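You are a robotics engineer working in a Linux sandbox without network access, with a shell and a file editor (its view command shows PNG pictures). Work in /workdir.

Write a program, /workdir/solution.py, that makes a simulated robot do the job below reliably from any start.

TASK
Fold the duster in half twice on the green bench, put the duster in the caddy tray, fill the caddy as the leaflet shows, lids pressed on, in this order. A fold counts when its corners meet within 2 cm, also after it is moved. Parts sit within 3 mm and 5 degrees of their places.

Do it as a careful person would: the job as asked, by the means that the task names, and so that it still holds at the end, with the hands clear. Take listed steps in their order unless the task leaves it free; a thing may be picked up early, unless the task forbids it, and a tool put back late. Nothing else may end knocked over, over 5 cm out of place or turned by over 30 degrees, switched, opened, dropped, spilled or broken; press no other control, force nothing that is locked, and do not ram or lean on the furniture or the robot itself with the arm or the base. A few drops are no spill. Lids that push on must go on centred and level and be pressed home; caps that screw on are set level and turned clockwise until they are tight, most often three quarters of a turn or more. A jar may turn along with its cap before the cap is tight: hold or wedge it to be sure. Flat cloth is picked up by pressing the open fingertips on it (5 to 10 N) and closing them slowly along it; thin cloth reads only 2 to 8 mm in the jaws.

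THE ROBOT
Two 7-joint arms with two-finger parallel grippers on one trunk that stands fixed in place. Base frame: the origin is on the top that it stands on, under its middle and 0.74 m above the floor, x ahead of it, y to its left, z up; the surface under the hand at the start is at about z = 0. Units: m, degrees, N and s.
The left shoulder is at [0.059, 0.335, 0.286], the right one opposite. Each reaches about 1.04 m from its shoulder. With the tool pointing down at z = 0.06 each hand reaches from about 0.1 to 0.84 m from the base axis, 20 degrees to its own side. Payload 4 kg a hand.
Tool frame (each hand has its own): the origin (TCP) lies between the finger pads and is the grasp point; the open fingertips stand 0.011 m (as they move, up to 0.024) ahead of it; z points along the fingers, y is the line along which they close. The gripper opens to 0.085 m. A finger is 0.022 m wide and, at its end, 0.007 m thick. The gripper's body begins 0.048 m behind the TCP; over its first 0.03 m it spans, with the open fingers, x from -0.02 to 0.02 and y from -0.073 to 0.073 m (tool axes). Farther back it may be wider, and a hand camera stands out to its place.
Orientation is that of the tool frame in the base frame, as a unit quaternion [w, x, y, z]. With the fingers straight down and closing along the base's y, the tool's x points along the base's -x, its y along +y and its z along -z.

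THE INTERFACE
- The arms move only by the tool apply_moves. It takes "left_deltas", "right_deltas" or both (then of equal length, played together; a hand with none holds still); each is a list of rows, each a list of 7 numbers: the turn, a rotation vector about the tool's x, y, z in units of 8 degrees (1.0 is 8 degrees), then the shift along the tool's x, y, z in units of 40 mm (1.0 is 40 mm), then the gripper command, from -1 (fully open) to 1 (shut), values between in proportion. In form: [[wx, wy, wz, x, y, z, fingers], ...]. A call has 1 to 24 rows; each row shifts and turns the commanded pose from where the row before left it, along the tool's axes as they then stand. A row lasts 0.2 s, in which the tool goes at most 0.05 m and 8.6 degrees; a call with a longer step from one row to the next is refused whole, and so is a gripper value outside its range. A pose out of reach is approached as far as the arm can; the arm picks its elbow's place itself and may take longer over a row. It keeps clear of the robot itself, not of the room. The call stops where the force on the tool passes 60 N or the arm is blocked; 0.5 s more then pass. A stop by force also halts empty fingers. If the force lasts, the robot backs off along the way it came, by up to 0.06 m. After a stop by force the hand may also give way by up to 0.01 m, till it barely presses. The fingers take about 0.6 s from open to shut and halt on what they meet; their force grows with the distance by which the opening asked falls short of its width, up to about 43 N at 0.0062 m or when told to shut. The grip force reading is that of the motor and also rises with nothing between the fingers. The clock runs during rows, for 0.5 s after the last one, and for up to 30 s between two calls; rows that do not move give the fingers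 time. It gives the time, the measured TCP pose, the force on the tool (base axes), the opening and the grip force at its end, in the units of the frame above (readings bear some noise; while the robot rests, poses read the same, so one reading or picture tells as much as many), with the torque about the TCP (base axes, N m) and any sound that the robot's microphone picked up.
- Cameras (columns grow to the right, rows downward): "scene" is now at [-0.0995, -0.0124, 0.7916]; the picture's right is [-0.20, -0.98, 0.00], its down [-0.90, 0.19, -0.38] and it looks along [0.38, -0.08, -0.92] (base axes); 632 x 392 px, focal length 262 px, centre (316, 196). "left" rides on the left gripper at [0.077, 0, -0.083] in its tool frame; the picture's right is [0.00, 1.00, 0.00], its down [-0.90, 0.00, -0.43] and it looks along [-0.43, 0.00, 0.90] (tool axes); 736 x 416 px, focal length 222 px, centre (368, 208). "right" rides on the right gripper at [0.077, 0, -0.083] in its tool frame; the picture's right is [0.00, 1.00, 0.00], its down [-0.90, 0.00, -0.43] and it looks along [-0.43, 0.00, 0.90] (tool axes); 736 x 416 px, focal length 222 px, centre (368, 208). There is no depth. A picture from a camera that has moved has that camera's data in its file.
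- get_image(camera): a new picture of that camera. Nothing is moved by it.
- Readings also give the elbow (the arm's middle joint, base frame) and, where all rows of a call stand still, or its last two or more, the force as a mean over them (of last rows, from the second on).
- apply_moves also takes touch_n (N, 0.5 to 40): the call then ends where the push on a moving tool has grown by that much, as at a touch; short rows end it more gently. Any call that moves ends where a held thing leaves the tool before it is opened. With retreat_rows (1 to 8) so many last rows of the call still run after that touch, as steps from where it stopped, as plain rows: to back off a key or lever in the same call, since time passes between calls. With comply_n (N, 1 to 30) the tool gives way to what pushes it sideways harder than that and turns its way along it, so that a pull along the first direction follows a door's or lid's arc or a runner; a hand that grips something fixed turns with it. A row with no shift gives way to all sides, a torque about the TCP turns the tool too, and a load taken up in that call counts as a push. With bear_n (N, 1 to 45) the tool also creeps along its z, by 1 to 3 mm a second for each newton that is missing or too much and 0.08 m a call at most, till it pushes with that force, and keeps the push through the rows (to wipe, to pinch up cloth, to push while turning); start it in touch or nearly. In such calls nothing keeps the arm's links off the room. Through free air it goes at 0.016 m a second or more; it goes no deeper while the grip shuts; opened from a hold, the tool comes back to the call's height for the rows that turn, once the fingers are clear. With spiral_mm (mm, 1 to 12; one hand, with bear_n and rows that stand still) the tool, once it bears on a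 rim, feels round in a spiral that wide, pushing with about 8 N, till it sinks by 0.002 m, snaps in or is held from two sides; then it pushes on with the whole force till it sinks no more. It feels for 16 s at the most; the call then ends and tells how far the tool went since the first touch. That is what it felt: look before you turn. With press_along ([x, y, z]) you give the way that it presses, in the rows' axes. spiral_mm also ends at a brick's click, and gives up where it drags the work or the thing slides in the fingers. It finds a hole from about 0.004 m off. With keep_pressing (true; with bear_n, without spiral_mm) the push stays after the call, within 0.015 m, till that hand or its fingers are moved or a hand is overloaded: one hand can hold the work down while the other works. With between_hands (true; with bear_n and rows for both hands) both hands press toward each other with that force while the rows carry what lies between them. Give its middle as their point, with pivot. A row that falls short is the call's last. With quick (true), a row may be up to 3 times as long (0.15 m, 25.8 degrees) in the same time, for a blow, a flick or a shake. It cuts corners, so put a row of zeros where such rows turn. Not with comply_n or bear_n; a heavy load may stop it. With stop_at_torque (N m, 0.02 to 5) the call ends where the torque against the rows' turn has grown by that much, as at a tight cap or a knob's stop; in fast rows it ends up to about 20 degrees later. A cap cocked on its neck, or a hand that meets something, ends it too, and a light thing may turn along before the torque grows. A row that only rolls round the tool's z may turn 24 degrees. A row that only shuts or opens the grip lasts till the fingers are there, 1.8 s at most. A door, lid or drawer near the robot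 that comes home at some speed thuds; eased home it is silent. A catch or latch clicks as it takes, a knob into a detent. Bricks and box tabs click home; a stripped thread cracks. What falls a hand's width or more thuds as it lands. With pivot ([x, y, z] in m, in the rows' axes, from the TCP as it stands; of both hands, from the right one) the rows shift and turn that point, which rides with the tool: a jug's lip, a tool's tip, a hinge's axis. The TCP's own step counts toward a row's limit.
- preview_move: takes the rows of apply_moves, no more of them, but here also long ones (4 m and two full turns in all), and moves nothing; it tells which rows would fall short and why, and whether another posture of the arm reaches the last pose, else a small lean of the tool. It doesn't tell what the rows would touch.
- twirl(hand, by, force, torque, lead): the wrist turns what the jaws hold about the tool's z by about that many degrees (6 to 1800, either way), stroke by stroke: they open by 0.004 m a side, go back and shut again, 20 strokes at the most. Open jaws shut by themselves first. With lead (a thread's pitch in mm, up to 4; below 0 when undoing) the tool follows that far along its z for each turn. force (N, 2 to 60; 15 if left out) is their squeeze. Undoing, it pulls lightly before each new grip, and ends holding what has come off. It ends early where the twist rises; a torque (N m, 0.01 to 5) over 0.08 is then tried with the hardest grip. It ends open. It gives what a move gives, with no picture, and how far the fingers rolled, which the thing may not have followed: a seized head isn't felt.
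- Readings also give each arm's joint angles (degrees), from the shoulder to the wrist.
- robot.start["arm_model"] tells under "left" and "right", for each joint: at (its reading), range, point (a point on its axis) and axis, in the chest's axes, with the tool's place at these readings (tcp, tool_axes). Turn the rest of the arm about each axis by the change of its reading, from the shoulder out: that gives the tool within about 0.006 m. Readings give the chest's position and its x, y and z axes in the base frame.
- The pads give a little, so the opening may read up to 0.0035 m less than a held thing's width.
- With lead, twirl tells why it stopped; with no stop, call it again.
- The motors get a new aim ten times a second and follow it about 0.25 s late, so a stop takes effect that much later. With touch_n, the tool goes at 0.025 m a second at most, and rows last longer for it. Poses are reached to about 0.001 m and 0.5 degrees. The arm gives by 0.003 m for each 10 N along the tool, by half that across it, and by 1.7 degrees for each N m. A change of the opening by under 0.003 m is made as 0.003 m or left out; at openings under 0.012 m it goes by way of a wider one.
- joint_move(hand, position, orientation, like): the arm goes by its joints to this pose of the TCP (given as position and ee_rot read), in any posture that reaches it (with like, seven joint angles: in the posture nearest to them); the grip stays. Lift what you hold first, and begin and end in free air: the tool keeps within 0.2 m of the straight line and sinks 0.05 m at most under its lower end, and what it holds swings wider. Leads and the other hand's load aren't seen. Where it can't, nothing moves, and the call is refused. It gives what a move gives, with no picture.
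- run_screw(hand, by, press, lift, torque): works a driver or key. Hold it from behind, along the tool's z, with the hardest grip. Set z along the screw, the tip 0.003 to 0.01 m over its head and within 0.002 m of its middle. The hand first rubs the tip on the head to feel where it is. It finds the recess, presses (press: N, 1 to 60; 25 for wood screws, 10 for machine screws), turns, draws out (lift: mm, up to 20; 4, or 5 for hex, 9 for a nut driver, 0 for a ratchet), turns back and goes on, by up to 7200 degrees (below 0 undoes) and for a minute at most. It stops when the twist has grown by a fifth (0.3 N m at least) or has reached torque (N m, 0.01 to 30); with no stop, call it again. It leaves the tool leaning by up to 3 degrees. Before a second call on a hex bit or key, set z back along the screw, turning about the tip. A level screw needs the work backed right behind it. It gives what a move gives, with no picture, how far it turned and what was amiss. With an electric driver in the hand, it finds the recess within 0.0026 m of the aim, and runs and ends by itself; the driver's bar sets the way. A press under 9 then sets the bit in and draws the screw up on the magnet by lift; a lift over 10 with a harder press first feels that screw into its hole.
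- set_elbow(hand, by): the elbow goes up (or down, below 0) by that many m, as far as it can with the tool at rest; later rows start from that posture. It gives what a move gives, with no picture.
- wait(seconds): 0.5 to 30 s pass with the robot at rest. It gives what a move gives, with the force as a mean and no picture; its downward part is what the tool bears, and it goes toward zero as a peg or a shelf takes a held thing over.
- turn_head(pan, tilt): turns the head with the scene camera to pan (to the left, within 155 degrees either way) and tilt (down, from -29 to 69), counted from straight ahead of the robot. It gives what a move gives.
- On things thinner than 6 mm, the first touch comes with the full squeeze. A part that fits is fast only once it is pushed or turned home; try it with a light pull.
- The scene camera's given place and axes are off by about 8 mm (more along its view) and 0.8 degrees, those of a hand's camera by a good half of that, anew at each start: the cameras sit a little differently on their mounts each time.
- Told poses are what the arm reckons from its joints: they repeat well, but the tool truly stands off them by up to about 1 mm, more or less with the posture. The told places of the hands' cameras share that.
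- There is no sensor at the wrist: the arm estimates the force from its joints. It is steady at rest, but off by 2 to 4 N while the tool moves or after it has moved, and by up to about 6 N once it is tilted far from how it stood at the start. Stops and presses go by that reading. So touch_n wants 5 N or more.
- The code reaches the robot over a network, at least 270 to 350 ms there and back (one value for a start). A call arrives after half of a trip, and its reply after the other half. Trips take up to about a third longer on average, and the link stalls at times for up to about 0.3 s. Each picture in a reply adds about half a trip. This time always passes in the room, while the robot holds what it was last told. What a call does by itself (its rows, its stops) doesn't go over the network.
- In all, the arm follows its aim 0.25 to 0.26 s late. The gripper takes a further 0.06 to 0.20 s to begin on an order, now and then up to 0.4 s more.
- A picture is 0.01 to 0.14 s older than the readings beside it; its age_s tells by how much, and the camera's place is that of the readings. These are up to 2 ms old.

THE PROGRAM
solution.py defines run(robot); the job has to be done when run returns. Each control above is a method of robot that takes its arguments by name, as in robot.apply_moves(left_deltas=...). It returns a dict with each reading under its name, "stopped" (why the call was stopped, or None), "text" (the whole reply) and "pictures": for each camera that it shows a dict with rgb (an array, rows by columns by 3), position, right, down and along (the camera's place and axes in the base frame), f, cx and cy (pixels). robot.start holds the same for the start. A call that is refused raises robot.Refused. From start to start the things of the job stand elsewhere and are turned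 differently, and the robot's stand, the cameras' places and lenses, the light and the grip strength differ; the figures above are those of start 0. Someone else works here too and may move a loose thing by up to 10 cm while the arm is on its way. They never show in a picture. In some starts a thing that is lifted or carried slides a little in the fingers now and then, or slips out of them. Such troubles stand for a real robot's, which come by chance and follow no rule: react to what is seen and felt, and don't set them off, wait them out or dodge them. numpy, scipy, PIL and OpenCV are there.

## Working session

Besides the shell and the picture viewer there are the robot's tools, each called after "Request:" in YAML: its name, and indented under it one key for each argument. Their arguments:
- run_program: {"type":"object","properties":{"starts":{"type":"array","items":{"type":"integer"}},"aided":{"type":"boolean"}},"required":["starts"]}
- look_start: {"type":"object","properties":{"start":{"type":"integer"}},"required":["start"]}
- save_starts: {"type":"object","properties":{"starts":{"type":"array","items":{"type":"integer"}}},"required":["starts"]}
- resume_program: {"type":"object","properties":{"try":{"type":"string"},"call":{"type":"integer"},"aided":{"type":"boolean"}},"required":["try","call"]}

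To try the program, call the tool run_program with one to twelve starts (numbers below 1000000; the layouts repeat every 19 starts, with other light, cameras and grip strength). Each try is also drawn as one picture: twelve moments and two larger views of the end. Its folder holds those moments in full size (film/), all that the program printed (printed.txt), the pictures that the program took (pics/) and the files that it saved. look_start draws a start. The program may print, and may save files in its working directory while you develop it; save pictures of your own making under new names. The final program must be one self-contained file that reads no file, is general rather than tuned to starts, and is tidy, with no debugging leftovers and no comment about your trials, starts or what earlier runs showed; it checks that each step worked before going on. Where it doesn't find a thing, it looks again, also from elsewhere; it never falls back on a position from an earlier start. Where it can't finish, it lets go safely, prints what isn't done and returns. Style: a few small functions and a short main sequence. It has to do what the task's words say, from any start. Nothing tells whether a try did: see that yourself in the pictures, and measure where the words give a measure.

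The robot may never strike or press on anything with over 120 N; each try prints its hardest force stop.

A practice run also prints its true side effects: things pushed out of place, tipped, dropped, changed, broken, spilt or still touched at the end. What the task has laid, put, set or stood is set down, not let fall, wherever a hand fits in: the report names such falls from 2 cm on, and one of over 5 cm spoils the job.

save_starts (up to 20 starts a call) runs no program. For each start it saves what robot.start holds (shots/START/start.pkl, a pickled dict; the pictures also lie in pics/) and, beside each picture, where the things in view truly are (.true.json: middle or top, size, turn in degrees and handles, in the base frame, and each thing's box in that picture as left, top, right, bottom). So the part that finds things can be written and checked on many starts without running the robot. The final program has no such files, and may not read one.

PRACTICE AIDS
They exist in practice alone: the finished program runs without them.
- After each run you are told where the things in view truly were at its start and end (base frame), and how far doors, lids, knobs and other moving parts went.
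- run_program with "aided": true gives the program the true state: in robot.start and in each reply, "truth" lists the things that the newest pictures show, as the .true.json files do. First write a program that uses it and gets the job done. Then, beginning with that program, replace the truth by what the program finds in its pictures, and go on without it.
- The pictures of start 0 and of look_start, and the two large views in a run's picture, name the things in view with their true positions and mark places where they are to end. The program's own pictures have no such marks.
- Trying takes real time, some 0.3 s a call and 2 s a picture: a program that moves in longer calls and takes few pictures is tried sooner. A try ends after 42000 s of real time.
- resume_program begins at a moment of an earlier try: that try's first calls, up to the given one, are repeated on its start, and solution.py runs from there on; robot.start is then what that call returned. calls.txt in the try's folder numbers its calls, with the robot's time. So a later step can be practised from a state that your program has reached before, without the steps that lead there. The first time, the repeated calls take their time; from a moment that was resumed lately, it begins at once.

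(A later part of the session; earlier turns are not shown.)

```bash
cd /workdir && cat dev/ed.py && cat dev/devlib.py | head -80 && cat dev/t_gap2.py dev/t_stow.py && sed -n 1,117p src/40_see.py
```

```text
def sub(p,*pairs):
    p=p if '/' in p else [f for f in __import__('glob').glob('/workdir/src/*.py') if p in f][0]
    s=open(p).read()
    for a,b in zip(pairs[::2],pairs[1::2]):
        assert s.count(a)==1,(p,a,s.count(a)); s=s.replace(a,b)
    open(p,'w').write(s)
def swap(p,**new):
    import re
    p=[f for f in __import__('glob').glob('/workdir/src/*.py') if p in f][0]; s=open(p).read()
    for name,text in new.items():
        m=re.search(r'^def '+name+r'\(.*?(?=^def |^class |^# ---|^@|\Z)',s,re.S|re.M); s=s[:m.start()]+(text.strip('\n')+'\n\n\n' if text else '')+s[m.end():]
    open(p,'w').write(s.rstrip('\n')+'\n')
import pickle, time, sys
_T0=time.time()
_LOG=open('log.txt','w') if __name__!='__main__' else sys.stdout
def log(*a):
    print(f'[{time.time()-_T0:5.0f}]',*[np.round(x,4).tolist() if isinstance(x,(np.ndarray,np.floating,float)) else x for x in a],file=_LOG,flush=True)
class Spy:
    def __init__(s,robot):
        s._r=robot; s.start=robot.start; s.Refused=robot.Refused; s.n=0; s.truth=robot.start.get('truth'); s.f=open('calls.pkl','wb'); s.t=0
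        pickle.dump(('start',{},{k:v for k,v in robot.start.items() if k!='pictures'}),s.f)
    def __getattr__(s,n):
        def f(**kw):
            s.n+=1
            r=getattr(s._r,n)(**kw)
            s.t=r.get('time_s',s.t)
            if 'truth' in r and r['pictures']: s.truth=r['truth']
            d={k:v for k,v in r.items() if k!='pictures'}; d['cams']={c:{k:v for k,v in p.items() if k!='rgb'} for c,p in r['pictures'].items()}
            pickle.dump((n,kw,d),s.f); s.f.flush()
            if r.get('stopped') and 'as much' not in r['stopped']: log('  call',s.n,r['stopped'])
            for k,v in r.items():
                if 'sound' in k or 'heard' in k or 'out of reach' in k: log('  call',s.n,k,v)
            return r
        return f
def true_things(rig,name):
    T=rig.robot.truth; T=T['things'] if isinstance(T,dict) else T
    return [t for t in T if t['name']==name]
def true_duster(rig,cam='scene',tag=''):
    rig.robot.get_image(camera=cam); t=true_things(rig,'duster')
    if t:
        C=np.array(t[0]['own_corners']); log(tag,'call',rig.robot.n,'t',rig.robot.t,'duster',t[0]['own_corners'],t[0]['lies_open'],t[0]['top_z']); return C
def info(rig,h,tag=''):
    L=rig.state; log(tag,h,'call',rig.robot.n,'t',L['time_s'],'p',L[h+'_position'],'F',L[h+'_wrist_force'],'w',L[h+'_grip_width'],'g',L[h+'_gripper_force'],'J',L[h+'_joint angles'])
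import sys,re,subprocess,os
for run in sys.argv[1:]:
    L=subprocess.run(['python3','dev/t_gap.py',run],env={**os.environ,'MORE':'1'},capture_output=True,text=True).stdout.splitlines()
    for a,b in zip(L[::2],L[1::2]):
        print(a.replace(', ',','), '|', re.search(r'pin (.*) hung',b)[1].replace(', ',','))
import sys,re,glob,numpy as np
N=np.linalg.norm
def arr(l): return np.array(eval(re.findall(r'\[\[.*\]\]',l)[-1]),float)
for run in sorted(sum([glob.glob(f'/workdir/runs/{x}_start*') for x in sys.argv[1:]],[])):
    L=open(run+'/log.txt').read().splitlines(); name=run.split('/')[-1].replace('_start','/')
    V=[i for i,l in enumerate(L) if 'VIEW' in l]
    for i,j in zip(V,V[1:]):
        if ' L 4 ' in L[i] and '[[' in L[i] and '[[' in L[j] and any('laid' in l for l in L[i:j]):
            A,B=arr(L[i]),arr(L[j]); w=next(re.search(r'\(([\d.]+), (\d+)\)',l).groups() for l in L[i:j] if 'shut' in l)
            La=arr(next(l for l in L[i:j] if 'laid' in l))
            o=np.argsort(A[:,2]+.01*B[:,2]-.001*A[:,0]); f=lambda C:(C[o,:2]-C[o[2],:2])[[0,1,3]].astype(int)
            print(name,w,re.search(r'L 4 (\S+ \S+ bl \S+)',L[i])[1],f(A).tolist(),'d laid',(f(La)-f(A)).tolist(),'d',(f(B)-f(A)).tolist(),La[o[2]].astype(int).tolist(),re.search(r'GAP (\d+)',L[j])[1])
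# ---------------------------------------------------------------- pictures

# Shades as seen against the grey board: log brightness, log red/green, log green/blue, then the spread of each.
SHADES = [("green", (-0.60, -0.16, 0.14), (0.35, 0.05, 0.045)),
          ("grey", (0.05, 0.00, 0.00), (0.28, 0.02, 0.02)),
          ("cream", (-0.08, 0.035, 0.08), (0.30, 0.02, 0.03)),
          ("wood", (-0.18, 0.21, 0.39), (0.28, 0.04, 0.07)), ("shadow", (-0.85, 0.26, 0.45), (0.30, 0.04, 0.07)),
          ("amber", (-0.62, 0.31, 0.90), (0.28, 0.04, 0.20)), ("amber", (-0.55, 0.27, 0.60), (0.28, 0.04, 0.10)),
          ("yellow", (-0.15, 0.20, 1.00), (0.35, 0.05, 0.25)),
          ("blue", (-0.66, -0.38, -0.30), (0.30, 0.13, 0.08)),
          ("red", (-0.80, 0.82, 0.12), (0.30, 0.16, 0.08)),
          ("brown", (-0.90, 0.34, 0.25), (0.32, 0.07, 0.07)), ("brown", (-0.45, 0.24, 0.10), (0.22, 0.06, 0.05)),
          ("brown", (-0.02, 0.11, 0.02), (0.20, 0.035, 0.025)),
          ("black", (-1.25, 0.03, 0.02), (0.35, 0.035, 0.045)), ("black", (-1.90, 0.13, 0.13), (0.45, 0.06, 0.07)),
          ("black", (-0.55, 0.015, -0.025), (0.25, 0.02, 0.02))]
METAL, WOOD, GOLD = "grey or cream", "wood or shadow", "yellow or amber or wood or shadow or cream"
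COLOURS = [*dict.fromkeys(name for name, _, _ in SHADES), METAL, WOOD, GOLD, "amber or cream", "blue or cream", "cream or cream"]


@dataclass
class Picture:
    """One camera picture, white-balanced, with the camera's place."""
    rgb: np.ndarray
    camera: np.ndarray
    focal: float
    centre: np.ndarray
    free: np.ndarray    # pixels that the robot's own hands do not cover

    def project(self, points):
        local = (np.asarray(points) - self.camera[:3, 3]) @ self.camera[:3, :3]
        return local[..., :2] / np.maximum(local[..., 2:], 1e-3) * self.focal + self.centre

    def rays(self, pixels):
        flat = (np.asarray(pixels) - self.centre) / self.focal
        return unit(np.concatenate([flat, np.ones_like(flat[..., :1])], axis=-1) @ self.camera[:3, :3].T)

    def on_level(self, pixels, height):
        rays = self.rays(pixels)
        return self.camera[:3, 3] + rays * (height - self.camera[2, 3]) / np.minimum(rays[..., 2:], -1e-3)

    def cells(self, pixels):
        """Row and column indices; what falls outside lands on the border, which is never free."""
        return tuple((pixels[..., 1 - k] + 0.5).clip(0, self.free.shape[k] - 1).astype(int) for k in (0, 1))

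    @cached_property
    def chances(self):
        """How likely each pixel is to have each of the colours."""
        tones = np.log(cv2.GaussianBlur(self.rgb, (0, 0), 0.7) + 0.04) @ np.float32([[1 / 3, 1, 0], [1 / 3, -1, 1], [1 / 3, 0, -1]])
        likely = [(1 + np.square(tones - np.float32(mean)) @ np.float32(spread) ** -2 / 8) ** -6 for _, mean, spread in SHADES]
        total = sum(likely) + 1e-4
        return np.array([np.float16(sum(odds for odds, shade in zip(likely, SHADES) if shade[0] in colour) / total) for colour in COLOURS])

    def chance(self, colour):
        return np.float32(self.chances[COLOURS.index(colour)])


def sample(image, pixels):
    """Image values at pixel places of any shape; 0 outside the image."""
    pixels = np.asarray(pixels, np.float32)
    flat = pixels.reshape(-1, 2)
    padded = np.r_[flat, np.zeros((512 - len(flat) % 512, 2), np.float32)].reshape(-1, 512, 2)
    values = cv2.remap(image.astype(np.float32, copy=False), padded, None, cv2.INTER_LINEAR)
    return values.reshape(-1, *image.shape[2:])[:len(flat)].reshape(pixels.shape[:-1] + image.shape[2:])


def blobs(mask, smallest=1):
    """Connected parts of a mask, largest first."""
    count, labels, stats, _ = cv2.connectedComponentsWithStats(mask.astype(np.uint8))
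    areas = stats[:, cv2.CC_STAT_AREA]
    return [labels == i for i in sorted(range(1, count), key=lambda i: -areas[i]) if areas[i] >= smallest]


def grown(mask, by):
    disc = cv2.getStructuringElement(cv2.MORPH_ELLIPSE, (2 * abs(by) + 1,) * 2)
    return (cv2.dilate if by > 0 else cv2.erode)(mask.astype(np.uint8), disc) > 0


def white_of(rgb):
    """What the grey board would look like, judged by the green bench."""
    smooth = cv2.blur(rgb, (5, 5)).reshape(-1, 3) + 1
    green = smooth[(smooth[:, 1] / np.sqrt(smooth[:, 0] * smooth[:, 2]) > 1.12) & (smooth[:, 1] > 0.97 * smooth[:, 0])]
    if len(green) < 3000:
        raise Trouble("the green bench is not in view")
    return np.float32(np.median(green / green[:, 1:2], axis=0) * np.percentile(green[:, 1], 65) / (0.53, 0.63, 0.545))


def hand_hulls(opening):
    """Corner points of the convex pieces of a gripper, in its tool frame."""
    half, tip = opening / 2, fingertip(opening)
    pad = [(x, y, z) for x in (-0.012, 0.012) for y, z in
           ((half - 0.001, tip + 0.001), (half + 0.009, tip + 0.001), (half - 0.001, tip - 0.04), (half + 0.016, tip - 0.04))]
    link = [(x, y, z) for x in (-0.02, 0.02) for y, z in
            ((half + 0.001, tip - 0.04), (half + 0.03, tip - 0.044), (half / 2 + 0.052, -0.07), (0.005, -0.07))]
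    palm = list(itertools.product((-0.02, 0.038), (-0.036, 0.036), (-0.085, -0.058)))
    return [np.array(piece) * [1, side, 1] for piece in (pad, link, palm) for side in (1, -1)]


def picture_of(rig, camera, shot):
    rgb = shot["rgb"].astype(np.float32)
    if camera not in rig.white:
        rig.white[camera] = white_of(rgb)
    axes = Rotation.from_matrix(np.transpose([shot["right"], shot["down"], shot["along"]])).as_matrix()
    before, after = rig.mount.get(camera, (np.eye(4), np.eye(4)))
    picture = Picture(rgb / rig.white[camera], before @ pose(shot["position"], axes) @ after, shot["f"],
                      np.array([shot["cx"], shot["cy"]]) - 0.5, np.pad(np.ones(np.subtract(rgb.shape[:2], 4), np.uint8), 2))
    for hand in HANDS:
        for piece in hand_hulls(rig.width(hand)):
            corners = apply(rig.tool(hand), piece)
            if hand == camera or ((corners - picture.camera[:3, 3]) @ axes[:, 2]).min() > 0.01:
                cv2.fillConvexPoly(picture.free, cv2.convexHull(picture.project(corners).clip(-9000, 9000).astype(np.int32)), 0)
    return picture


def look(rig, camera):
    return picture_of(rig, camera, rig.robot.get_image(camera=camera)["pictures"][camera])
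```

```bash
cd /workdir && cat > /tmp/e1.py <<'EOF'
import sys; sys.path.insert(0,'/workdir/dev')
from ed import *
swap('85_cloth', take_both_layers='''
def take_both_layers(rig, grips):
    """Pinch the doubled duster at its crease, and lift that to raise both layers into a ridge for the other hand.

    Tells whether the layers came into the fingers evenly."""
    def move(hand, height):
        rig.glide({hand: [shifted(grips[hand], height * Z)]}, 0.05)

    move("left", 0.045)
    shut_on(rig, ["right"], on_top(rig, ["right"], 7))
    rig.jaws({"left": 0.04})
    for step in (("right", 0.03), ("right", 0.003), ("left", 0.005)):
        move(*step)
    shut_on(rig, ["left"], on_top(rig, ["left"], 5))
    rig.glide({h: [shifted(grips[h], 0.015 * Z)] for h in HANDS}, 0.05)
    far, near = hem_distances(look(rig, "left"), tips_of(rig))
    cnote(rig, 'pinched', HANDS)
    log('ACT G' + mm([far, near, rig.width('left') * 10, rig.width('right') * 10]))
    return far > 0.1215 and near > 0.1115 and rig.width("left") > 0.003 and rig.width("right") > 0.002
''', fold_again='''
def fold_again(rig, view):
    """Fold the doubled duster across. If its layers have shifted, spread it out anew."""
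    ends = (view.quad + np.roll(view.quad, -1, axis=0))[np.argsort(view.size)[2:]] / 2
    ends, end = ends[np.argsort(ends @ view.folds().sum(axis=0))], beside(rig, (rig.room.board[0, 3] + 0.39) / 2, 0.31)
    grips, up, down, off = halving(rig, ends + np.outer([-0.025, 0.012], unit(ends[0] - ends[1])), end, 88)
    come_down(rig, view, grips, up + down + off, 0.045)
    if not take_both_layers(rig, grips):
        carry(rig, stepped(grips, 0.003 * Z), 0.05)
        smooth_out(rig, HANDS, np.zeros(3))
        view = overview(rig, view.middle)
        vnote(rig, view)
        return lift_open(rig, view)
    lay(rig, up, down, off)
    return end + 0.06 * heading(170)
''')
sub('85_cloth',
 'held(corner - 0.009 * way, 0, bearing(way), 5), held(corner - 0.027 * way, 0.005, bearing(way), 15),','held(corner - 0.009 * way, 0, bearing(way), 9), held(corner - 0.027 * way, 0.005, bearing(way), 20),',
 'shut_on(rig, ["right"], 5, shut)','shut_on(rig, ["right"], 8, shut)',
 'def lift_open(rig, view, afresh):','def lift_open(rig, view, afresh=False):',
 'if idle and turns < 6 else ()','if idle and turns < 3 else ()',
 '(1 + (attempt > 8))','(1 + (attempt > 14))',
 '''    """Lift the duster where the fingers have most room, till it falls open, and trail it onto the bench."""
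    spots = view.points(np.argwhere(grown(view.mask, -12))[::50])
    spot = spots[np.argmax(rig.gaps(spots[:, None] * [1, 1, 0] + 0.05 * Z, 0).clip(max=0.045) - 0.02 * norm(beside(rig, 0.3, 0.4) - spots))]
''','''    """Lift the duster where the fingers have room, best near a true corner, till it falls open, and trail it onto the bench."""
    spots = view.points(np.argwhere(grown(view.mask, -22))[::20])
    aim = next((corner.point for corner in view.corners if corner.hemmed), beside(rig, 0.3, 0.4))
    spot = spots[np.argmax(rig.gaps(spots[:, None] * [1, 1, 0] + 0.05 * Z, 0).clip(max=0.045) - 0.02 * norm(aim - spots))]
''')
sub('80_cloth_see',
'''                yield fold, unit(places[k] - fold + 0.05 * square[k]), norm(places[k] - fold)
''','''                if 0.008 < (depth := norm(places[k] - fold)) < 0.045:
                    yield fold, unit(places[k] - fold + 0.05 * square[k]), depth
''',
'''class TopView:''','''def hem_distances(picture, tips):
    """How far off the nearest hems lie to either side of the left one of two pinches. A pinch that takes too much of a layer draws its hem in."""
    along, steps = unit(level(tips[0] - tips[1])), np.arange(0.08, 0.16, 0.001)
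    starts = level(tips[0], 0.004) - np.arange(0, 0.02, 0.004)[:, None, None] * along
    strips = np.array([starts + np.outer(side * steps, np.cross(along, Z)) for side in (1, -1)])
    hem = redness(sample(picture.rgb, picture.project(strips))) > 0.25
    return np.median(steps[hem.argmax(axis=-1)], axis=1)


class TopView:''')
EOF
python3 /tmp/e1.py && grep -n "mask, -22" src/85_cloth.py && sed -n 1,30p dev/t_top.py && cat dev/rec.py
```

```text
217:    spots = view.points(np.argwhere(grown(view.mask, -22))[::20])
import sys; sys.path.insert(0,'/workdir/dev')
from rec import *
ns=load_src(); globals().update({k:v for k,v in ns.items() if k[:2]!='__'})
def show(V,pics,truth=None,half=.19,scale=1,text=''):
    st=np.arange(half,-half,-.001/scale); g=np.stack(np.meshgrid(st,st,[0],indexing='ij'),-1)[:,:,0]+level(V.middle,V.origin[2])
    im=np.mean([sample(bgr(p),p.project(g)) for p in pics],0).astype(np.uint8); px=lambda P:(half-(np.array(P)-V.middle)[...,[1,0]])*1000*scale
    dots(im,px(V.outline[::6]),(255,255,255))
    if truth is not None:
        for k,q in enumerate(px(truth)): dots(im,q,(255,0,255),r=2); cv2.putText(im,f'{k}:{truth[k][2]*1000:.0f}',tuple((q+[3,-3+8*(k%2)]).astype(int)),0,.35,(255,0,255),1)
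    for c in V.corners:
        for s in c.sides: cv2.line(im,tuple(px(c.point).astype(int)),tuple(px(c.point+.02*s).astype(int)),(255,0,0) if c.hemmed else (255,255,0),2)
    cv2.putText(im,f'{text} {(V.size*1000).round()} w{V.waviness*1000:.0f} h{V.hem_depth*1000:.0f}',(3,12),0,.42,(255,255,255),1); return im
def grid(ims,n):
    ims=ims+[ims[0]*0]*(-len(ims)%n); return np.vstack([np.hstack(ims[i:i+n]) for i in range(0,len(ims),n)])
if __name__=='__main__':
    out=[]
    for run in sorted(glob.glob('runs/013_start*'))+sorted(glob.glob('runs/012_start[0125]')):
        r=Rec(ns,run); I=[i for i,x in enumerate(r.shots) if x['cam']=='left' and x['meta']['position'][2]>.3 and x['meta']['position'][1]>.2]
        if not I: continue
        r.pic(I[0])
        for i in I[-1:] if '013' in run else I:
            p=r.pic(i); d=[t for t in r.shots[i]['truth'] if t['name']=='duster'][0]; V=TopView([p],d['centre']); out.append(show(V,[p],d['own_corners'],text=run[5:]))
            print(run[5:],[((np.array(c.info[0])*100).astype(int).tolist(),round(c.info[1]),round(1000*norm(c.point-d['own_corners']).min())) for c in V.free_corners()])
    cv2.imwrite('v/a.png',grid(out[:20],5))
# recorded pictures of a run, as Picture objects
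import sys,glob,json,pickle,cv2,numpy as np; sys.path.insert(0,'/workdir/dev')
from off import load_src
from mont import mont
def calls(run):
    f=open(run+'/calls.pkl','rb'); out=[]
    try:
        while True: out.append(pickle.load(f))
    except (EOFError,pickle.UnpicklingError): return out
class Stub:
    def __init__(s,start): s.start=start
class Rec:
    def __init__(s,ns,run):
        s.ns=ns; s.run=run; s.calls=calls(run); st=s.calls[0][2]; st.setdefault('arm_model',pickle.load(open('/workdir/shots/0/start.pkl','rb'))['arm_model']); s.rig=ns['Rig'](Stub(st)); s.shots=[]; files=sorted(f for f in glob.glob(run+'/pics/*.png') if '/000_' not in f); files=files[len(files)-sum(c[0]=='get_image' for c in s.calls):]; k=0; state=st; s.truth={}
        for i,(n,kw,d) in enumerate(s.calls):
            if 'left_position' in d: state=d
            t=d.get('truth') or []; t=t['things'] if isinstance(t,dict) else t
            for x in t:
                if 'centre' in x: s.truth.setdefault((x['name'],tuple(x['centre'])),x)
            if n=='get_image': s.shots.append(dict(cam=kw['camera'],file=files[k],state=state,meta=d['cams'][kw['camera']],truth=t,call=i)); k+=1
    def pic(s,i):
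        x=s.shots[i]; s.rig.state=x['state']; return s.ns['picture_of'](s.rig,x['cam'],dict(x['meta'],rgb=cv2.imread(x['file'])[:,:,::-1]))
    def pics(s,cam): return [s.pic(i) for i,x in enumerate(s.shots) if x['cam']==cam]
    def true(s,name): return [t for t in s.truth.values() if t['name']==name]
def bgr(p,scale=1):
    im=np.clip(p.rgb[:,:,::-1]*170,0,255).astype(np.uint8)
    return cv2.resize(im,None,fx=scale,fy=scale,interpolation=cv2.INTER_CUBIC) if scale!=1 else im.copy()
def dots(im,px,col,scale=1,r=1):
    for u,v in (np.asarray(px).reshape(-1,2)+.5)*scale-.5:
        if -50<u<9000 and -50<v<9000: cv2.circle(im,(int(round(u*4)),int(round(v*4))),r*4,col,-1,cv2.LINE_AA if r>1 else 8,2)
def draw(ns,im,p,shape,frame,col=(255,0,255),scale=1,r=1):
    e=shape.edges(ns['apply'](np.linalg.inv(frame),p.camera[:3,3]))[0]; dots(im,p.project(ns['apply'](frame,e)),col,scale,r)
PAL={'green':(60,120,60),'grey':(170,170,170),'wood':(70,130,190),'amber':(0,140,255),'yellow':(0,255,255),'blue':(255,80,0),'cream':(230,255,255),'red':(0,0,255),'brown':(30,50,110),'black':(0,0,0),'metal':(255,200,200),'gold':(0,200,200)}
def classes(ns,p): 
    im=(np.einsum('chw,ck->hwk',p.chances,np.array([PAL.get(c,(0,0,0)) for c in ns['COLOURS']],np.float32))+(1-p.chance(*[c for c in ns['COLOURS'] if c in PAL]))[...,None]*[255,0,255]).clip(0,255).astype(np.uint8); return im
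def calibrated(ns,s,run=None,hands=('right',)):
    r=Rec(ns,run or f'runs/013_start{s}'); rig=r.rig; rig.room=ns['find_room']([r.pic(0)]); out={}
    for h in hands:
        I=[i for i,x in enumerate(r.shots) if x['cam']==h]
        if not run: I=I[:1]+I[2:] if h=='right' else I[1:4]
        P=[];T=[]
        for i in I: P.append(r.pic(i)); T.append(rig.tool(h))
        ns['calibrate'](rig,h,P,T,.02 if h=='right' else .002); out[h]=P
    return r,out
```

```bash
cd /workdir && cat > /tmp/e2.py <<'EOF'
import sys; sys.path.insert(0,'/workdir/dev')
from ed import *
sub('85_cloth','''    rig.glide({h: [shifted(grips[h], 0.015 * Z)] for h in HANDS}, 0.05)
''','''    move("left", 0.015)
''','''    spots = view.points(np.argwhere(grown(view.mask, -22))[::20])
''','''    inside = ndimage.distance_transform_edt(view.mask)
    spots = view.points(np.argwhere(inside > min(22, inside.max() / 2))[::20])
''')
EOF
python3 /tmp/e2.py; sed -i 's/(reach(p,tips)\*1000)/(hem_distances(p,tips)*1000)/' dev/t_gate.py; python3 dev/t_gate.py 071 063 2>&1 | cut -c1-150
```

```text
063/115 [149,300,147,294] w1 h10 [9,11] [114 131]  25 23
063/130 [297,148,295,145] w2 h8 [8,6] [129 115]  12 17
063/134 [298,148,295,148] w1 h8 [6,6] [124 130]  15 14
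063/145 [144,297,149,295] w3 h7 [9,7] [130 114]  16 18
063/151 [296,147,295,147] w2 h4 [5,10] [131 132]  20 19
063/164 [148,300,149,294] w1 h7 [10,7] [126 132]  18 17
063/170 [147,295,149,295] w3 h5 [7,6] [130 126]  14 22
063/183 [147,297,147,291] w4 h5 [7,5] [131 114]  36 35
071/0 [299,146,290,148] w3 h8 [7,6] [113 125]  18 14
071/10 [149,298,147,293] w2 h8 [8,7] [115 115] r 28 27
071/11 [148,301,149,292] w2 h7 [5,8] [115 118]  27
071/13 [149,295,149,293] w1 h6 [4,5] [115 121]  23 20
071/14 [301,146,294,149] w1 h10 [9,10] [115 115]  36 38
071/2 [299,148,295,148] w1 h8 [7,8] [113 122] r 30 26
071/4 [296,147,291,149] w1 h4 [2,4] [129 128]  11 8
071/5 [295,147,292,149] w2 h4 [5,7] [118 115]  31 30
071/6 [301,147,293,149] w2 h9 [8,7] [114 118]  20 24
071/7 [149,298,148,294] w1 h6 [3,8] [115 116]  23 22
071/8 [147,297,149,293] w1 h6 [5,7] [113 112] r 47 35
071/9 [298,148,295,145] w1 h8 [5,7] [127 127]  14 11
```

```bash
cd /workdir && cat > dev/exp28.py <<'EOF'
_tbl=take_both_layers
def take_both_layers(rig,grips):
    ok=_tbl(rig,grips)
    if which(rig) in (0,2,3,5) and not EX.get('forced'): EX['forced']=1; log('ACT forced'); return False
    return ok
EOF
bash dev/build.sh dev/notes.py dev/exp16.py dev/exp28.py; wc -l solution.py
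```

```text
DUPLICATES ['overview', 'take_both_layers', 'fill_caddy', 'run']
2222 solution.py
```

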